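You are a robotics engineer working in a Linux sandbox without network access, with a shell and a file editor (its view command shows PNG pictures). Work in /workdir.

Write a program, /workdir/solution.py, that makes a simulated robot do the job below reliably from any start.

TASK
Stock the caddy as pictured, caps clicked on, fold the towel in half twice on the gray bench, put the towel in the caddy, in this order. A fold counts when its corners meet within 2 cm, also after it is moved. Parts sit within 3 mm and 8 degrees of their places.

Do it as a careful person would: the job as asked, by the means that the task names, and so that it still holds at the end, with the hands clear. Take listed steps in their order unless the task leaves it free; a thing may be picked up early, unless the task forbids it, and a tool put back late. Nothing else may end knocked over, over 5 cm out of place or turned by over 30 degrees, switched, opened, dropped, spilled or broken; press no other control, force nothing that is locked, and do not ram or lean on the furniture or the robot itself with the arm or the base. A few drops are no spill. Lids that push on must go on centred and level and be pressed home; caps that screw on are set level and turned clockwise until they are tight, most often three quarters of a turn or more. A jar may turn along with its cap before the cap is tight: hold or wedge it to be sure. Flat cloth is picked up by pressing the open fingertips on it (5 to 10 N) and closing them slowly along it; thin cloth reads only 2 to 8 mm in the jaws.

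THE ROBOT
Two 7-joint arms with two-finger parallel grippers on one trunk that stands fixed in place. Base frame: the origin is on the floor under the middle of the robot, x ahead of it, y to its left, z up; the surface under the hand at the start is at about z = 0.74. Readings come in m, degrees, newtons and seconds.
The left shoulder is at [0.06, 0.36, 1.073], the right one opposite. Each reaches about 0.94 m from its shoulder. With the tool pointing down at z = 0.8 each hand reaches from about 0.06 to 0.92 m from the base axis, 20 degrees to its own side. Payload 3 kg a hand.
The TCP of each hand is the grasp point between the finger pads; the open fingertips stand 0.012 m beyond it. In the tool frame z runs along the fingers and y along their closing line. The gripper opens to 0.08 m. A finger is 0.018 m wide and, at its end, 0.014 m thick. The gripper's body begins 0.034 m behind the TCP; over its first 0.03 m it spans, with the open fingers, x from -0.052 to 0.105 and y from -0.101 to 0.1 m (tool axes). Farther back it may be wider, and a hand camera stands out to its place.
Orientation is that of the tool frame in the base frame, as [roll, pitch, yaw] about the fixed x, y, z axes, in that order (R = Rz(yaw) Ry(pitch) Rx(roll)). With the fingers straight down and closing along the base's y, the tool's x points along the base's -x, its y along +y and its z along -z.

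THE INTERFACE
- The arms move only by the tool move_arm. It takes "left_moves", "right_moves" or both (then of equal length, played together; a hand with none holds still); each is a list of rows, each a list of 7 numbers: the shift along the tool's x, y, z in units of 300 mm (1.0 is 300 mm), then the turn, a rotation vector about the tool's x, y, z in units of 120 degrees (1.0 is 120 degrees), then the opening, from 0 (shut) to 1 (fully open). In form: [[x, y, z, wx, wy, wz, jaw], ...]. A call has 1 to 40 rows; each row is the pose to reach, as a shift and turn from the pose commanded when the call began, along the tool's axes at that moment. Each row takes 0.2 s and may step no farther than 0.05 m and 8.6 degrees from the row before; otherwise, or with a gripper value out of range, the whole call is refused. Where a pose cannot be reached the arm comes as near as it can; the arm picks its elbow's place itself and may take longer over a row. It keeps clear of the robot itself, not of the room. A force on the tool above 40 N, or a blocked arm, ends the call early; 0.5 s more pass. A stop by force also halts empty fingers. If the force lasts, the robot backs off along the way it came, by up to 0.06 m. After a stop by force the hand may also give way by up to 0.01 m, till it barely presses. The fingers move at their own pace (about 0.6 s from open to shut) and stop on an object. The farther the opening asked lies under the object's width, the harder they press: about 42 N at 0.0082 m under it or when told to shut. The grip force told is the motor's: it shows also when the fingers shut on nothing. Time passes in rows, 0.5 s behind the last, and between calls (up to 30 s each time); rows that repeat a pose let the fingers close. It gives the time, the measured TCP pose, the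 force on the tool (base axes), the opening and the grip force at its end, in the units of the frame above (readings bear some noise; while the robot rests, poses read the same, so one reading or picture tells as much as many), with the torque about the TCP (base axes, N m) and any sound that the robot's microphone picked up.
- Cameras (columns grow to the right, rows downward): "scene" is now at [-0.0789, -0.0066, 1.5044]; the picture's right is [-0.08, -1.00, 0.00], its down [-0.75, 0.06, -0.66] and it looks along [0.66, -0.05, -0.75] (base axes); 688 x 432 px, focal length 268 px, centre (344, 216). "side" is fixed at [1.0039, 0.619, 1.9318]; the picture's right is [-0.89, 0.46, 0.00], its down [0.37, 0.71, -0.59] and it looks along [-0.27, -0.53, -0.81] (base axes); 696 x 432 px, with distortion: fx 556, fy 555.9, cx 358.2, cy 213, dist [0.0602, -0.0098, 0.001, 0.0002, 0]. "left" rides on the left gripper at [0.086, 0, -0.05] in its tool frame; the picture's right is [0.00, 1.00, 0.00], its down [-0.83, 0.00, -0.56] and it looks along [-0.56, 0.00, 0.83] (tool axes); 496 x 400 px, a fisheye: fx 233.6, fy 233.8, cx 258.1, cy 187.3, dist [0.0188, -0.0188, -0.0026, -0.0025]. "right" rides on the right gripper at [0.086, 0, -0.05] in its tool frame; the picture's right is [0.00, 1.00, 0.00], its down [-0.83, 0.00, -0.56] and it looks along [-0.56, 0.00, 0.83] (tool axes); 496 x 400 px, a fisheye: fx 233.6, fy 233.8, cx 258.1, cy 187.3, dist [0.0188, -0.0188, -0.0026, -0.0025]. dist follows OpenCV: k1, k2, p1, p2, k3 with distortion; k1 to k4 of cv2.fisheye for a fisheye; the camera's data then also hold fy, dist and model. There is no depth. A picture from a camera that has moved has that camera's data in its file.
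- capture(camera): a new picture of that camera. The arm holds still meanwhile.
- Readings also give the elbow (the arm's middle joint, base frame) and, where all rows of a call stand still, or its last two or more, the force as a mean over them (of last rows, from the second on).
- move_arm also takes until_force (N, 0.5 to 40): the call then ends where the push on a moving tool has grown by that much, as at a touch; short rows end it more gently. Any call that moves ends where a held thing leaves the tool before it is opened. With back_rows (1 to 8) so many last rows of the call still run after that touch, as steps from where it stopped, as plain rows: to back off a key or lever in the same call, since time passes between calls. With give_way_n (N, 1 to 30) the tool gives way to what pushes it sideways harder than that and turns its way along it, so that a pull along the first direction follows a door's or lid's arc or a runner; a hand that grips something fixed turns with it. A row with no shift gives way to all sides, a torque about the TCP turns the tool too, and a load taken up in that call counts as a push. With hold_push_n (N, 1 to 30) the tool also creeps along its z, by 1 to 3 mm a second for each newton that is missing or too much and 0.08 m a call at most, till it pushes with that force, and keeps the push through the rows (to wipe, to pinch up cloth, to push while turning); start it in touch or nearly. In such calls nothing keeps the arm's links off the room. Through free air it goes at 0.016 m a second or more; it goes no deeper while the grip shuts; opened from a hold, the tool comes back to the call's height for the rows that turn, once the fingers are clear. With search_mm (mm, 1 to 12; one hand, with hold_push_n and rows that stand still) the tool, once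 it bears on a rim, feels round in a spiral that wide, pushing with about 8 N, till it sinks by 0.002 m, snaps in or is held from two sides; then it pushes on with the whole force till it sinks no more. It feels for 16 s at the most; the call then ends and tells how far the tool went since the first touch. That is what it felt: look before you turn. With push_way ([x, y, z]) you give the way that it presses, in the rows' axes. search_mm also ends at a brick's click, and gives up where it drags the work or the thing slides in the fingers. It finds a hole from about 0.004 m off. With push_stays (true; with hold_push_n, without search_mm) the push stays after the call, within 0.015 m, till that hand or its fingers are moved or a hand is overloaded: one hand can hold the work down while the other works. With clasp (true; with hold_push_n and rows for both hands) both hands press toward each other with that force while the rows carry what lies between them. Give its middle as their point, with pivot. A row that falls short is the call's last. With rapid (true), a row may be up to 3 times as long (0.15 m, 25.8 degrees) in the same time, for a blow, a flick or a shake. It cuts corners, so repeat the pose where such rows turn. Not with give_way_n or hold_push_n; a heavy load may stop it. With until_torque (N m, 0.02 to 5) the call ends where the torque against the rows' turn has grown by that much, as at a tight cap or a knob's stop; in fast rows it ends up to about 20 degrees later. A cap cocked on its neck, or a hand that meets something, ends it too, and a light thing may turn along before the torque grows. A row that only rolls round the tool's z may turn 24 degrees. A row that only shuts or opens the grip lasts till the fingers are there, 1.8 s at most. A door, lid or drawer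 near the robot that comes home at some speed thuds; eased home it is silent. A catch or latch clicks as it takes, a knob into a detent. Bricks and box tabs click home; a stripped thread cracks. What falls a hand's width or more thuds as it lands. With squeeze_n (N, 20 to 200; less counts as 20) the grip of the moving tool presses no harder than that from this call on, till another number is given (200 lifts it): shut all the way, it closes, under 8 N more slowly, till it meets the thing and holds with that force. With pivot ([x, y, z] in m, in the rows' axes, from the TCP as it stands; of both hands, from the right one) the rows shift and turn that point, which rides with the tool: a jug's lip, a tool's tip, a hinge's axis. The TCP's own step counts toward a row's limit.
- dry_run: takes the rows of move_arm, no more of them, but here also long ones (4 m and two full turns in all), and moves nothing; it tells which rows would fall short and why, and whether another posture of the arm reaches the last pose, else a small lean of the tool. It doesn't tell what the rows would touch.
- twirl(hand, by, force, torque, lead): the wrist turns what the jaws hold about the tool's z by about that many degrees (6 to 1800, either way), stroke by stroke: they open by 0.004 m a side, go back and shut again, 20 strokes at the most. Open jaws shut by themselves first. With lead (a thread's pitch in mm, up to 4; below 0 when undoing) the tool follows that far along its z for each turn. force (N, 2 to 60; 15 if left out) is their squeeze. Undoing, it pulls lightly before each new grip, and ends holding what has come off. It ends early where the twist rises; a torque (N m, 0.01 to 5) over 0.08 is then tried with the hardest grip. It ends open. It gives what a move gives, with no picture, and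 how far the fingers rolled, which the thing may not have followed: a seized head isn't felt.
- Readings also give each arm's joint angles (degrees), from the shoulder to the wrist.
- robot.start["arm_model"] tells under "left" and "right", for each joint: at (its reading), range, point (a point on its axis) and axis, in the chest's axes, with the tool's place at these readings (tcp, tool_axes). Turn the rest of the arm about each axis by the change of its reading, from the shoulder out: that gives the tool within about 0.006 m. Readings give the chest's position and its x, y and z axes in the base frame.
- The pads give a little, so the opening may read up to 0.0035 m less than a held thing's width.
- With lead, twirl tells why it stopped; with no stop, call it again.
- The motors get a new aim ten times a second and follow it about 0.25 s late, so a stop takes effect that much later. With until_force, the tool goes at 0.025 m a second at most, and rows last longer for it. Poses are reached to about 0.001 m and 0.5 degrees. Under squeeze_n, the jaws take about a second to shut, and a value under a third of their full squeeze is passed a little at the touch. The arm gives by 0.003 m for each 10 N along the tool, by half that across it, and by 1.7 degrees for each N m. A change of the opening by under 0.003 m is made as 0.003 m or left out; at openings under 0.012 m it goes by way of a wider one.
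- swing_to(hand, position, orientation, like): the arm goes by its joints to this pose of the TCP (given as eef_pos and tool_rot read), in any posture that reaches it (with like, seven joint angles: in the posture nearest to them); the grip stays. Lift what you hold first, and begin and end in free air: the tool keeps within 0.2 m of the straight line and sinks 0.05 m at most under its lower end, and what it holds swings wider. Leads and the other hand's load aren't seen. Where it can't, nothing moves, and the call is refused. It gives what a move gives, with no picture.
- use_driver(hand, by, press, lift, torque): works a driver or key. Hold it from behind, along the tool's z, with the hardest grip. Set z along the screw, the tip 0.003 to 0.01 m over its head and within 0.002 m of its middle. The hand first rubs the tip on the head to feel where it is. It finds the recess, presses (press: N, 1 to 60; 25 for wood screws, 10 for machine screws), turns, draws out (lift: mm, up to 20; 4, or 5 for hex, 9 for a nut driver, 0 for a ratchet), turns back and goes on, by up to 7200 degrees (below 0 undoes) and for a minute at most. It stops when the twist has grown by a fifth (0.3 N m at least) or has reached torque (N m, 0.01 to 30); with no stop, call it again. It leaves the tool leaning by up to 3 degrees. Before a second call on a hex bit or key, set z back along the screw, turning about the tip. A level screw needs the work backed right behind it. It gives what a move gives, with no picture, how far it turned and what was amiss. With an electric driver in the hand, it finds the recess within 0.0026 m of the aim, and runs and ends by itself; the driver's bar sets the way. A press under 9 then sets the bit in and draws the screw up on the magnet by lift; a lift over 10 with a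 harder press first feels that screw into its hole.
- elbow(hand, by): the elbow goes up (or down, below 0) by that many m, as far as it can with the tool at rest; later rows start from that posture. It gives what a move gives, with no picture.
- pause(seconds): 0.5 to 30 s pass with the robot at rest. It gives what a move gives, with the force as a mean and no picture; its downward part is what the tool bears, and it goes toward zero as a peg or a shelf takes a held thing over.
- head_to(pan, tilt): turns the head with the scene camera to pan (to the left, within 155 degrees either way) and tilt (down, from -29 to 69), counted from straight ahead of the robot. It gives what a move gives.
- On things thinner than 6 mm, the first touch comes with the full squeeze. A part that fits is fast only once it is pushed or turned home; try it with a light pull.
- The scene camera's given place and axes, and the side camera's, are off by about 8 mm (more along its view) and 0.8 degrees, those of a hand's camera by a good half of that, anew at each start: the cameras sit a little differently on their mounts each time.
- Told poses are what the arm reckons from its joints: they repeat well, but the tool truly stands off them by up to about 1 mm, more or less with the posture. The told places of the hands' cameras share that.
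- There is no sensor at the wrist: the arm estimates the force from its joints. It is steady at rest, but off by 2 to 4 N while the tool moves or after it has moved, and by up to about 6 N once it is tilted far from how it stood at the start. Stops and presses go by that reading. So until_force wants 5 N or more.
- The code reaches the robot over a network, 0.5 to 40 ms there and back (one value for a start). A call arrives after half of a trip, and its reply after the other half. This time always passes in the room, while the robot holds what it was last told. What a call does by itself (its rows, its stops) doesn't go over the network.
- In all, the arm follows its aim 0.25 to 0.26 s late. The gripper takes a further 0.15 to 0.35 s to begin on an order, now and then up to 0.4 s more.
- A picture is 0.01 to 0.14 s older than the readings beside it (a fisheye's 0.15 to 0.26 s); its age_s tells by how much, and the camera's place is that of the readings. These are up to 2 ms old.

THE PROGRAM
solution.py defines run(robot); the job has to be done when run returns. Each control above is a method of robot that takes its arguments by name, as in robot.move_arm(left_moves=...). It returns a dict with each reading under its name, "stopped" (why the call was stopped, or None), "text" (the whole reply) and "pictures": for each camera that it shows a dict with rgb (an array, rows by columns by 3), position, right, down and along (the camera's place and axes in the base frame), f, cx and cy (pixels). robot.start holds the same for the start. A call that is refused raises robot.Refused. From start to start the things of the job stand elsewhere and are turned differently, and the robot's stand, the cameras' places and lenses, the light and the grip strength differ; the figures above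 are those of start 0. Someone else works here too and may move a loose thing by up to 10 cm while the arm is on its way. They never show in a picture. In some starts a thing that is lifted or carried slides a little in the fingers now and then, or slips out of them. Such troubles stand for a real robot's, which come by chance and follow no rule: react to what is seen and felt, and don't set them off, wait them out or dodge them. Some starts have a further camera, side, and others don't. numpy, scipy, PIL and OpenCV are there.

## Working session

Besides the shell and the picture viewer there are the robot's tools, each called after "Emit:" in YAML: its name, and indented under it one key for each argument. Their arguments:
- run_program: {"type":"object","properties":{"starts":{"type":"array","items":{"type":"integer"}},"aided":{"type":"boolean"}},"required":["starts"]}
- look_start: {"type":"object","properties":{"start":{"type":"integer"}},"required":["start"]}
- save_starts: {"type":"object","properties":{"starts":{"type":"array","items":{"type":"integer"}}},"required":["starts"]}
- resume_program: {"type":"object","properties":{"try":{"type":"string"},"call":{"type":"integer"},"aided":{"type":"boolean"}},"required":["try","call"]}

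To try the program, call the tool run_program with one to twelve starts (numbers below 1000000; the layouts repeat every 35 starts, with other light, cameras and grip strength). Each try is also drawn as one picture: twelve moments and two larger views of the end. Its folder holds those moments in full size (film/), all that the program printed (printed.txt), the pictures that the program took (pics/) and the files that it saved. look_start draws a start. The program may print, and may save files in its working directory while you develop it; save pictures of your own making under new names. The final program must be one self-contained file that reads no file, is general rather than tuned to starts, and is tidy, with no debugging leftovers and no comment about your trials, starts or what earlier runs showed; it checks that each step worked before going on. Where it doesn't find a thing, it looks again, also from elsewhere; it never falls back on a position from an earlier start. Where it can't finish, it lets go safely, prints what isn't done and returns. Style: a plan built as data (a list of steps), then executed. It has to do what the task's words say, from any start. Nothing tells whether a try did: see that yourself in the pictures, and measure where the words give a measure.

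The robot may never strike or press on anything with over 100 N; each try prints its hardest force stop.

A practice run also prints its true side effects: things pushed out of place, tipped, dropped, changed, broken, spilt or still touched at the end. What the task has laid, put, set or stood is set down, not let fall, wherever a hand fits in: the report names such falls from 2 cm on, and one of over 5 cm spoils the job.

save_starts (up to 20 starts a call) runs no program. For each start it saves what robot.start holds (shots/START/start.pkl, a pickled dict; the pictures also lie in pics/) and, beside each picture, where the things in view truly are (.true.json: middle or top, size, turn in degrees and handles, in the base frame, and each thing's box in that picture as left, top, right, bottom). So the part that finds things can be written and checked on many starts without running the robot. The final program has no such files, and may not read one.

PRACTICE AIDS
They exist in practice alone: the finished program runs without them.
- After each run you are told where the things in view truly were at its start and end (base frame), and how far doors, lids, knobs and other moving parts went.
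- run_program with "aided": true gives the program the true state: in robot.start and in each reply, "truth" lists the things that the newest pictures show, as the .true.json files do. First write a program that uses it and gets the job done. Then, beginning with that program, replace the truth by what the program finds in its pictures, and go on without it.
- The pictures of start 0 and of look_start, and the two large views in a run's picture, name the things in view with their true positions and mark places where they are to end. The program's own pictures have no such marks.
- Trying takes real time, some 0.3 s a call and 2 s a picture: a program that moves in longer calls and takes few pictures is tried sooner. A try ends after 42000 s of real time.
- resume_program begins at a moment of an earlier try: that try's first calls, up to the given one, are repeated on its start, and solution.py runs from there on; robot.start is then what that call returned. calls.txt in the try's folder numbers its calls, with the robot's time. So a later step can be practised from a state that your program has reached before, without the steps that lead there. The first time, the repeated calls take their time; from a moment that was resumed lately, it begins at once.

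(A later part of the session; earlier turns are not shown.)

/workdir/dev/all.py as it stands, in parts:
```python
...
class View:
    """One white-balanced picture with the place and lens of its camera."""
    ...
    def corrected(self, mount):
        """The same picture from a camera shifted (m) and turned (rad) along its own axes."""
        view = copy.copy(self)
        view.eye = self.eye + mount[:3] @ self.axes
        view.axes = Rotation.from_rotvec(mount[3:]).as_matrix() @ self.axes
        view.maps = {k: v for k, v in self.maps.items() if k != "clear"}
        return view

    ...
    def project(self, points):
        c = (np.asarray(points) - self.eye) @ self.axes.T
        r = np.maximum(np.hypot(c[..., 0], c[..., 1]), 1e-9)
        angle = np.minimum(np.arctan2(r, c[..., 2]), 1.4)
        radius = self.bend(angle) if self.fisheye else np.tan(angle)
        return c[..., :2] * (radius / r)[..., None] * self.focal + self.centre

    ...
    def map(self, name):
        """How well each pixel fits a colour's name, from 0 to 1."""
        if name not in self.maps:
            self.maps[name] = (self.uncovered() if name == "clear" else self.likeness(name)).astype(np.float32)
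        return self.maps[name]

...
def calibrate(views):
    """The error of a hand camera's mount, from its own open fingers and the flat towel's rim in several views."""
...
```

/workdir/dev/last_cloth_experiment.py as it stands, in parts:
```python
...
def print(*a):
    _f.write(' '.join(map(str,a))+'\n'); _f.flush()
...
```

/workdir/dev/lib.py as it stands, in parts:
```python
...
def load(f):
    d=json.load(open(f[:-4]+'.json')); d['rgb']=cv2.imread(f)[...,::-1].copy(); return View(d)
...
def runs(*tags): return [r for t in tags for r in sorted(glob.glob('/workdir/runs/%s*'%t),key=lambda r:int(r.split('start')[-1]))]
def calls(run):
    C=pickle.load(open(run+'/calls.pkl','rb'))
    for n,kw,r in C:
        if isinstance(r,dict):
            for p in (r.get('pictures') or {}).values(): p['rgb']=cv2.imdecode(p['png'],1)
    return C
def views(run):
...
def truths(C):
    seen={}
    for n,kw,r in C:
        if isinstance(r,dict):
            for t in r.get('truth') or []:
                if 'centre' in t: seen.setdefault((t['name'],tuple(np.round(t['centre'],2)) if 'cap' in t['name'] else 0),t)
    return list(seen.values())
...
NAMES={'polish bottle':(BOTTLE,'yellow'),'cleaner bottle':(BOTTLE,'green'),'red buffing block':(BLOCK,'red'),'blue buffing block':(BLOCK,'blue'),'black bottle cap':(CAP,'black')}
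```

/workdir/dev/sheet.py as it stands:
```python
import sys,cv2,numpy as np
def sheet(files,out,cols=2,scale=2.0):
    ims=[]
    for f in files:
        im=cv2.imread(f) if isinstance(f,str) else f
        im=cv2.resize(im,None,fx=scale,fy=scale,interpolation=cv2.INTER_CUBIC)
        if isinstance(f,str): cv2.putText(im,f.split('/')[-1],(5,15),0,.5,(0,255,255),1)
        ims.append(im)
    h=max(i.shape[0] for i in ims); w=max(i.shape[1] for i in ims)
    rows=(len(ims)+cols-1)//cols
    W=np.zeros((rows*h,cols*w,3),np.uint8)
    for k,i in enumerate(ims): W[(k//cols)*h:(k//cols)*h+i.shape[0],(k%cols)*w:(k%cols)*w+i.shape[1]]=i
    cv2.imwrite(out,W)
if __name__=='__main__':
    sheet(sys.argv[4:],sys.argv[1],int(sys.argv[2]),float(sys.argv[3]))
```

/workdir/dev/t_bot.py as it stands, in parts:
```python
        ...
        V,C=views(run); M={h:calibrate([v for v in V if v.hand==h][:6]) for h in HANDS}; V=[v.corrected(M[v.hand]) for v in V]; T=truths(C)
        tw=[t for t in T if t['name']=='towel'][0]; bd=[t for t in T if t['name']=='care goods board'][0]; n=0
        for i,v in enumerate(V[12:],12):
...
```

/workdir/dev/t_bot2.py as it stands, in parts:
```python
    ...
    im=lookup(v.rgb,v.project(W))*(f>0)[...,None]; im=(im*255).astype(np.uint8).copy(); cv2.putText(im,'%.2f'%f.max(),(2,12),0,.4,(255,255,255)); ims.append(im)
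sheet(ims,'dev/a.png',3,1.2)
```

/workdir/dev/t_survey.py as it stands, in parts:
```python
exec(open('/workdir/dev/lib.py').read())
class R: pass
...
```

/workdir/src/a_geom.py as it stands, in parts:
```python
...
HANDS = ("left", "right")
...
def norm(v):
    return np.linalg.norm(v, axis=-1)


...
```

```bash
cd /workdir; dev/brief.sh 047
```

```text
== 047_start0
#31 t34 SURVEY  tub e[0.0,-3.4,0.1] t0/0 [#31 pol l 15>0 →90] [#52 pol r 50>40 →0] 
  #63 grip q0.79 d[2.2,0.1,1.8] 3.2° guess e[1.1,-0.5,2.8] t0/1 y-136 w 0.0346
 [#73 pol r LAST] 
  #86 grip q0.75 d[-5.9,0.3,3.4] 6.7° guess e[1.7,-4.8,3.8] t1/5 y-1 w 0.0346
 [#103 cle r LAST] [#124 fir r LAST] SNAP [#142 sec l 30>30 →180] 
  #146 pick q0.37 d[0.7,1.4,-0.0] 0.0° first cap e[1.2,2.0,-0.0] t180/180
 [#152 sec l 30>30 →180] 
  #155 pick q0.39 d[0.7,2.3,-0.0] 0.0° first cap e[1.2,2.3,-0.0] t180/180
  #162 grip q0.86 d[-3.7,0.5,-1.9] 2.2° guess e[1.0,2.3,0.1] t180/179 w 0.025
 [#175 sec r 0>0 →180] 
  #199 t353 TROUBLE the second cap is not where it was
#230 t393 SURVEY  second cap e[-0.4,-0.8,3.5] t90/179 | tub e[-0.2,-3.4,0.0] t0/0 
  #240 t416 TROUBLE the second cap is not where it was
#271 t455 SURVEY  second cap e[-0.4,-0.5,3.5] t90/179 | tub e[-0.4,-3.3,0.1] t0/0 
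  #278 t473   around second cap e[-0.4,0.6,-0.1] t147/179 ±0
 [#278 sec l 12>45 →90] 
  #282 pick q0.44 d[1.2,-7.3,-0.0] 0.8° first cap e[0.8,-6.7,-0.1] t147/179
 [#291 sec r 0>0 →180] 
  #315 t543   around second cap e[-1.0,-0.8,-1.5] t167/179 ±0
 [#315 sec l 3>3 →173] 
  #319 pick q0.36 d[-0.6,0.4,-0.0] 0.6° first cap e[-1.6,-0.4,-1.5] t167/179
 [#328 sec r 0>0 →180] 
  #339 grip q0.92 d[-2.5,0.1,-1.3] 0.5° guess e[0.7,-0.4,-2.4] t180/179 w 0.0246
 [#352 sec r 0>0 →180] 
  #375 t652 TROUBLE the second cap is not where it was
#406 t692 SURVEY  second cap e[0.2,1.9,1.6] t132/179 | tub e[-0.5,-3.4,0.0] t0/0 
  #413 t712   around second cap e[0.5,0.9,-2.4] t164/179 ±0
 [#413 sec l 25>50 →90] 
  #417 pick q0.31 d[2.1,-7.1,0.0] 5.4° first cap e[2.6,-6.2,-2.3] t164/179
 [#426 sec r 0>0 →180] 
  #447 t787   around second cap e[0.5,0.2,3.5] t90/179 ±0
 [#447 sec r 55>21 →14] 
  #450 pick q0.46 d[0.6,-0.2,-0.0] 0.2° first cap e[1.1,-0.0,3.5] t90/179
  #457 grip q0.42 d[6.8,0.1,-7.2] 4.5° guess e[-0.0,-4.1,0.1] t14/105 w 0.0251
 [#467 sec r 5>5 →90] [#499 sec r 0>0 →90] 
  #522 t917 TROUBLE the second cap is not where it was
  try: trial(spy)
  for name,on in GOODS: attempt(j,j.stock,name,on)
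  raise Trouble('gave up')
  <run_path>.Trouble: gave up
  END calls 523 cpu 85
== 047_start22
#31 t33 SURVEY  [#38 pol r LAST] 
  #46 t73 right hand out of reach, approached as far as the arm can: row 13 (row 13: joint 4 at its end (1 is at the shoulder); short by 0.007 m and 1.0 degrees)
  #57 t88 search: [0.0007, -0.0011, -0.0177] sank
 [#68 cle r LAST] [#88 fir r LAST] SNAP [#106 blu r 50>40 →0] [#126 sec l 25>25 →0] [#147 sec r LAST] SNAP [#166 red r LAST] 
  #167 t282 right hand out of reach, approached as far as the arm can: row 8 (row 8: joint 4 at its end (1 is at the shoulder); short by 0.012 m and 3.0 degrees)
  #185 t313 search: [-0.0004, -0.0002, -0.0165] sank
 [#190 blu r LAST] 
  DONE caddy [0.452, -0.6, 0.752] -90.0 labels {'p': -86.0, 'c': -89.0}
  END calls 213 cpu 27
== 047_start25
#31 t33 SURVEY  [#38 pol r LAST] [#65 cle r LAST] [#85 fir l 0>0 →180] 
  #89 pick q0.34 d[-2.3,2.5,0.0] 1.7° first cap e[-2.1,2.4,0.0] t180/180
 [#98 fir l 0>0 →180] 
  #101 pick q0.38 d[-2.6,2.8,0.0] 0.1° first cap e[-2.9,2.3,0.0] t180/180
 [#110 fir l 0>0 →180] 
  #113 pick q0.37 d[-2.8,2.8,0.0] 0.4° first cap e[-3.2,2.4,0.0] t180/180
 [#122 fir l 0>0 →180] 
  #132 grip q0.91 d[-6.5,-0.0,-0.2] 0.6° guess e[-1.1,2.6,-0.5] t180/180 w 0.0252
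  #142 t237   around first cap e[-0.4,-0.3,2.2] t138/180 ±0
 [#142 fir l 13>35 →90] 
  #145 pick q0.50 d[-1.4,-3.6,0.0] 1.4° first cap e[-1.9,-3.9,2.2] t138/180
  #152 grip q0.76 d[-0.8,0.3,6.3] 12.3° guess e[-2.5,-4.4,-1.7] t90/133 w 0.0252
  #165 t280   around first cap e[-0.9,-0.2,1.9] t152/180 ±0
 [#165 fir l 22>40 →90] 
  #168 pick q0.39 d[0.2,-0.5,-0.0] 5.8° first cap e[-0.7,-0.7,1.9] t152/180
  #175 grip q0.59 d[-1.7,0.0,3.5] 3.3° guess e[-1.3,-1.5,-0.7] t90/118 w 0.0252
 [#185 fir l 0>0 →180] 
  #195 grip q0.91 d[-6.8,-0.3,-0.1] 0.1° guess e[-0.9,2.8,-0.9] t180/180 w 0.0252
 [#205 fir l 0>0 →180] 
  #225 t373 TROUBLE the first cap cannot be brought to its seat
#256 t409 SURVEY  [#256 fir r LAST] SNAP [#275 sec l 0>0 →180] 
  #286 grip q0.91 d[-7.1,-0.3,0.3] 0.1° guess e[-1.4,2.5,-0.5] t180/179 w 0.0252
 [#296 sec l 0>0 →180] 
  #299 pick q0.42 d[-1.7,2.7,0.0] 1.8° first cap e[-2.4,2.1,0.0] t180/180
  #306 grip q0.91 d[-5.9,-0.2,-0.5] 1.9° guess e[-1.5,2.6,0.0] t180/180 w 0.0252
 [#316 sec l 0>0 →180] [#336 sec l 0>0 →180] 
  #339 pick q0.41 d[-1.8,2.0,0.0] 1.7° first cap e[-2.2,2.3,0.0] t180/180
  #346 grip q0.91 d[-5.9,0.0,-0.0] 0.4° guess e[-0.7,2.3,-0.9] t180/180 w 0.0248
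 [#356 sec l 0>0 →180] [#376 sec l 0>0 →180] 
  #396 t643   around second cap e[-1.0,-0.4,2.7] t137/180 ±0
 [#396 sec l 12>35 →90] 
  #399 pick q0.41 d[-1.5,-3.2,0.0] 1.5° first cap e[-2.5,-3.5,2.7] t137/180
  #406 grip q0.81 d[-1.2,0.2,6.4] 12.0° guess e[-2.5,-4.7,-0.8] t90/133 w 0.0248
 [#419 sec r 0>0 →180] 
  #440 t727 TROUBLE the second cap cannot be brought to its seat
#471 t764 SURVEY  [#471 sec l 0>0 →180] 
  #482 grip q0.91 d[-5.5,0.1,-1.2] 2.7° guess e[-1.8,2.3,-0.1] t180/180 w 0.0248
 [#492 sec l 0>0 →180] [#512 sec l 0>0 →180] 
  #532 t864   around second cap e[-0.9,0.1,2.4] t137/180 ±0
 [#532 sec l 17>30 →90] 
  #535 pick q0.39 d[-2.7,-3.9,0.0] 0.8° first cap e[-3.6,-3.9,2.4] t137/180
  #542 grip q0.72 d[-2.7,0.5,7.4] 5.0° guess e[-3.8,-3.1,-2.4] t90/133 w 0.0252
 [#555 sec l 0>0 →180] 
  #558 pick q0.46 d[-1.5,2.6,-0.0] 1.0° first cap e[-1.9,2.4,-0.0] t180/180
 [#575 sec l 0>0 →180] [#595 sec l 0>0 →180] 
  #605 grip q0.91 d[-6.1,-0.2,-0.3] 2.7° guess e[-2.0,3.2,0.3] t180/180 w 0.0248
 [#615 sec l 0>0 →180] 
  #635 t1032 TROUBLE the second cap cannot be brought to its seat
#666 t1066 SURVEY  [#666 sec l 0>0 →180] 
  #677 grip q0.91 d[-5.3,-0.1,-0.5] 2.2° guess e[-1.7,2.5,-0.3] t180/180 w 0.0248
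 [#687 sec l 0>0 →180] [#707 sec l 0>0 →180] 
  #727 t1166   around second cap e[-0.6,-0.3,2.4] t137/180 ±0
 [#727 sec l 12>35 →90] 
  #730 pick q0.42 d[-1.7,-3.1,0.0] 2.7° first cap e[-2.2,-3.4,2.4] t137/180
  #737 grip q0.51 d[-0.6,0.2,5.2] 5.3° guess e[-1.5,-3.8,-1.7] t90/133 w 0.0248
 [#750 sec l 0>0 →180] 
  #753 pick q0.41 d[-1.8,1.4,-0.0] 2.0° first cap e[-2.4,0.8,-0.3] t180/180
  #770 t1244   around second cap e[-1.0,-0.8,2.1] t136/180 ±0
 [#770 sec l 11>35 →90] 
  #773 pick q0.47 d[-1.9,-3.4,0.0] 1.5° first cap e[-2.9,-4.2,2.1] t136/180
  #780 grip q0.73 d[-0.7,0.1,5.4] 12.3° guess e[-1.6,-4.1,-1.3] t90/134 w 0.0248
 [#793 sec r 0>0 →180] [#814 sec l 0>0 →180] 
  #825 grip q0.92 d[-5.3,-0.2,-1.1] 2.5° guess e[-1.2,2.7,-0.8] t180/180 w 0.0248
  #835 t1362 TROUBLE the second cap cannot be brought to its seat
#866 t1398 SURVEY  [#866 sec l 0>0 →180] [#887 sec l 0>0 →180] 
  #890 pick q0.51 d[-1.9,1.1,0.0] 1.4° first cap e[-2.3,1.8,0.0] t180/180
 [#907 sec l 0>0 →180] [#927 sec l 0>0 →180] [#947 sec l 0>0 →180] 
  #950 pick q0.45 d[-2.3,2.3,0.0] 2.3° first cap e[-2.6,2.4,0.0] t180/180
  #957 grip q0.91 d[-5.7,-0.1,-1.3] 2.6° guess e[-1.5,3.3,0.0] t180/180 w 0.0248
 [#967 sec l 0>0 →180] [#987 sec l 0>0 →180] [#1007 sec l 0>0 →180] 
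  #1027 t1653 TROUBLE the second cap cannot be brought to its seat
  try: trial(spy)
  for name,on in GOODS: attempt(j,j.stock,name,on)
  raise Trouble('gave up')
  <run_path>.Trouble: gave up
  END calls 1028 cpu 180
== 047_start31
#31 t35 SURVEY  second cap e[1.1,0.7,4.9] t37/0  [#38 pol r LAST] [#59 cle l 0>0 →90] [#80 cle r 45>45 →0] [#101 cle r LAST] [#121 fir r LAST] SNAP [#139 sec l 11>30 →0] 
  #143 pick q0.34 d[2.8,0.8,0.0] 0.2° first cap e[4.0,1.5,4.9] t37/0
 [#149 sec r 10>0 →0] [#170 sec r LAST] SNAP [#188 red r LAST] [#208 blu r LAST] 
  #224 t389 search: [-0.001, 0.0003, -0.0168] sank
  DONE caddy [0.502, -0.55, 0.752] -90.0 labels {'p': -90.0, 'c': -90.0}
  END calls 232 cpu 31
== 047_start7
#31 t32 SURVEY  [#31 pol l 15>75 →0] [#52 pol r LAST] [#73 cle r 45>45 →0] [#93 cle r LAST] 
  #106 grip q0.53 d[1.1,-0.1,0.2] 1.2° guess e[1.5,3.1,0.8] t0/4 y1 w 0.0343
 [#113 fir r LAST] SNAP [#131 sec l 5>5 →180] 
  #144 t232 TROUBLE the second cap is not in the grip
  #145 t233 stopped in row 1 (left hand): the held thing left the tool
#175 t267 SURVEY  [#175 sec l 0>0 →180] [#199 sec l 0>0 →180] [#219 sec l 0>0 →180] [#242 sec l 0>0 →180] 
  #252 grip q0.91 d[-0.6,-0.1,-2.3] 3.3° guess e[-0.1,-0.7,-2.3] t180/174 w 0.0253
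 [#262 sec r 11>51 →104] 
  #283 t452   around second cap e[-0.1,1.2,-1.5] t167/180 ±0
 [#283 sec l 22>55 →90] 
  #287 pick q0.76 d[-1.7,1.5,0.0] 0.3° first cap e[-1.8,2.7,-1.5] t167/180
  #294 grip q0.86 d[-0.3,-0.7,-0.4] 13.0° guess e[0.2,1.0,-2.4] t90/103 w 0.0251
 [#304 sec l 0>0 →180] [#327 sec l 0>0 →180] 
  #350 t586   around second cap e[0.7,3.0,3.0] t90/173 ±180
  #350 t586 TROUBLE the second cap cannot be brought to its seat
#381 t626 SURVEY  [#381 sec r 6>56 →104] [#402 sec l 0>0 →180] [#423 sec r 6>56 →104] 
  #444 t744   around second cap e[0.7,-0.0,-1.0] t90/104 ±0
 [#444 sec l 0>0 →90] 
  #448 pick q0.62 d[-0.8,1.6,0.0] 0.3° first cap e[-0.0,1.6,-1.0] t90/104
  #455 grip q0.85 d[-4.7,-0.0,-0.9] 1.1° guess e[-0.1,2.5,-0.9] t90/104 w 0.0253
  #465 t778   around second cap e[-0.7,1.4,-3.0] t20/105 ±0
 [#465 sec r LAST] 
  #469 pick q0.71 d[0.6,-1.1,0.1] 10.5° first cap e[-0.1,0.3,-3.0] t20/105
  #476 grip q0.65 d[-1.8,1.0,-3.1] 7.4° guess e[0.3,-0.7,-3.0] t0/122 w 0.0288
  #479 grip q0.52 d[2.1,0.0,-1.7] 6.1° guess e[0.9,2.0,0.6] t0/116 w 0.0288
  #482 t820 search: [-0.0007, 0.0001, 0.0]
  #486 grip q0.76 d[2.4,-0.9,-0.6] 10.3° guess e[3.5,5.2,-1.6] t0/113 w 0.0251
  #489 t843 search: [-0.0002, 0.0002, 0.0]
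  #490 t844 TROUBLE the second cap does not go in
#526 t894 SURVEY  [#526 sec l 0>0 →180] 
  #537 grip q0.91 d[-3.1,-0.2,-1.2] 1.0° guess e[-0.7,0.3,-2.3] t180/180 w 0.0253
 [#550 sec l 0>0 →180] [#570 sec l 0>0 →180] 
  #580 grip q0.91 d[-1.0,-0.1,-1.2] 0.3° guess e[0.6,-0.7,-2.4] t180/180 w 0.0253
 [#590 sec l 0>0 →180] [#610 sec l 0>0 →180] 
  #620 grip q0.91 d[-1.8,-0.1,-1.3] 0.6° guess e[0.1,-0.5,-2.3] t180/179 w 0.0251
 [#630 sec l 0>0 →180] [#650 sec l 0>0 →180] [#670 sec l 0>0 →180] 
  #690 t1153 TROUBLE the second cap cannot be brought to its seat
  try: trial(spy)
  for name,on in GOODS: attempt(j,j.stock,name,on)
  raise Trouble('gave up')
  <run_path>.Trouble: gave up
  END calls 691 cpu 107
== 047_start9
#31 t33 SURVEY  tub e[-5.6,-4.5,0.1] t0/0 [#31 pol r 45>45 →0] [#52 pol r LAST] 
  #68 t108 search: [0.0, -0.0007, -0.0174] sank
 [#73 cle l 0>0 →90] [#94 cle r 57>45 →0] [#115 cle r LAST] 
  #131 t219 search: [0.0005, 0.0008, -0.0172] sank
 [#136 fir r LAST] SNAP [#154 sec r 0>0 →180] [#174 sec r 0>0 →180] [#194 sec l 0>0 →180] [#215 sec r 0>0 →180] [#236 sec r 0>0 →180] [#256 sec l 0>0 →180] [#277 sec l 0>0 →180] [#297 sec r 0>0 →180] 
  #318 t524 TROUBLE the second cap cannot be brought to its seat
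#349 t564 SURVEY  tub e[-5.3,-4.4,0.1] t0/0 [#349 sec l 0>0 →180] 
  #353 pick q0.81 d[0.4,-1.6,-0.0] 3.0° first cap e[-1.5,-2.6,-0.0] t180/180
 [#370 sec l 0>0 →180] [#390 sec l 0>0 →180] [#410 sec r 0>0 →180] [#431 sec r 0>0 →180] [#451 sec r 0>0 →180] [#471 sec r 0>0 →180] [#491 sec r 0>0 →180] 
  #511 t829 TROUBLE the second cap cannot be brought to its seat
#542 t869 SURVEY  tub e[-5.5,-4.6,0.1] t0/0 [#542 sec r 0>0 →180] [#563 sec r 0>0 →180] [#583 sec l 0>0 →180] [#604 sec l 0>0 →180] 
  #614 grip q0.92 d[-2.0,-0.7,-0.5] 0.3° guess e[-0.0,-2.7,-0.2] t180/180 w 0.0254
 [#624 sec r 0>0 →180] [#645 sec r 0>0 →180] [#665 sec r 0>0 →180] [#685 sec r 0>0 →180] 
  #705 t1144 TROUBLE the second cap cannot be brought to its seat
#736 t1183 SURVEY  tub e[-5.3,-4.4,0.1] t0/0 [#736 sec l 0>0 →180] [#757 sec l 0>0 →180] 
  #760 pick q0.78 d[0.2,-1.2,-0.0] 2.0° first cap e[-1.3,-2.7,-0.0] t180/180
  #767 grip q0.92 d[-1.5,-0.6,-0.4] 0.8° guess e[0.3,-2.7,-0.3] t180/180 w 0.0254
 [#777 sec r 0>0 →180] [#798 sec l 0>0 →180] [#819 sec l 0>0 →180] 
  #822 pick q0.84 d[0.5,-1.2,-0.0] 1.8° first cap e[-1.1,-2.5,-0.0] t180/180
 [#839 sec l 0>0 →180] 
  #842 pick q0.79 d[0.6,-1.2,-0.1] 1.8° first cap e[-0.6,-2.3,-0.1] t180/180
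  #849 grip q0.92 d[-0.9,-0.9,0.1] 0.5° guess e[0.8,-2.7,0.2] t180/180 w 0.0251
 [#859 sec l 0>0 →180] [#879 sec r 0>0 →180] 
  #900 t1468 TROUBLE the second cap cannot be brought to its seat
  try: trial(spy)
  for name,on in GOODS: attempt(j,j.stock,name,on)
  raise Trouble('gave up')
  <run_path>.Trouble: gave up
  END calls 901 cpu 145
```

```bash
cd /workdir; cat > dev/mkcaps.py <<'E'
exec(open('/workdir/dev/lib.py').read())
cases=[]
for run in runs('046','047'):
    V,C=views(run); M={h:calibrate([v for v in V if v.hand==h][:6]) for h in HANDS}; V=[v.corrected(M[v.hand]) for v in V]; T=truths(C)
    bd=[t for t in T if t['name']=='care goods board'][0]; tw0=[t for t in T if t['name']=='towel'][0]; mine=[]
    for v in V[12:]:
        for t in v.truth:
            if t['name'] in NAMES and 'centre' in t and v.opening>.03 and norm(v.project(t['centre'])-[258,170])<60 and norm(v.eye-t['centre'])<.235 and norm(v.tool[:3,3]-t['centre'])>.07 and t['centre'][1]>tw0['centre'][1]-.2:
                key=(t['name'],tuple(np.round(np.array(t['centre'])*300)),t['tilt']//10)
                if mine and mine[-1]['key']==key and len(mine[-1]['V'])<3 and v.no-mine[-1]['V'][-1].no<=4: mine[-1]['V'].append(v)
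                else: mine.append(dict(key=key,V=[v],t=t,tw=([u for u in v.truth if u['name']=='towel']+[tw0])[0],bd=bd,run=run.split('/')[-1].replace('_start','/'),start={k:C[0][2][k] for k in C[0][2] if k!='pictures'}))
    mine=[c for c in mine if len(c['V'])>1]; seen={}
    for c in mine:
        k=(c['t']['name'],c['t']['tilt']//30,tuple(np.round(np.array(c['t']['centre'])*12)))
        if k not in seen: seen[k]=1; cases.append(c)
for c in cases:
    for v in c['V']: v.maps={}; v.rgb=v.rgb.astype(np.float16)
pickle.dump([{**c,'V':[v.__dict__ for v in c['V']]} for c in cases],open('dev/loose.pkl','wb')); print(len(cases),[(i,c['run'],c['t']['tilt']) for i,c in enumerate(cases) if 'cap' in c['t']['name']])
E
python dev/mkcaps.py; cat >> dev/lib.py <<'E'
def loose_cases():
    cases=pickle.load(open('/workdir/dev/loose.pkl','rb'))
    for c in cases:
        V=[]
        for d in c['V']: v=View.__new__(View); v.__dict__.update(d); v.rgb=v.rgb.astype(np.float32); V.append(v)
        c['V']=V
    return cases
E
cat > dev/t_capz.py <<'E'
exec(open('/workdir/dev/lib.py').read())
ims=[]
cs=[c for c in loose_cases() if 'cap' in c['t']['name']]
cs=[c for c in cs if c['t']['tilt']>45][::2][:9]+[c for c in cs if c['t']['tilt']<45][::2][:3]
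for c in cs:
  for v in c['V'][:2]:
    p=v.project(c['t']['centre']).astype(int); s=np.s_[p[1]-28:p[1]+28,p[0]-28:p[0]+28]
    im=np.hstack([v.rgb[s][...,::-1],np.dstack([v.map('black')[s]]*3)]); im=cv2.resize((im*255).astype(np.uint8),None,fx=3,fy=3); cv2.putText(im,c['run'],(2,12),0,.45,(0,255,0)); ims.append(im)
sheet(ims,'dev/a.png',4,1)
E
python dev/t_capz.py
```

```text
47 [(6, '046/6', 0), (7, '046/6', 90), (8, '046/6', 0), (11, '046/7', 180), (12, '046/7', 175), (13, '046/7', 180), (14, '046/20', 0), (19, '047/0', 180), (20, '047/0', 179), (21, '047/0', 90), (22, '047/0', 90), (25, '047/7', 173), (26, '047/7', 180), (27, '047/7', 180), (28, '047/7', 104), (32, '047/9', 180), (36, '047/22', 0), (39, '047/25', 180), (40, '047/25', 180), (41, '047/25', 180), (45, '047/31', 0), (46, '047/31', 0)]
```

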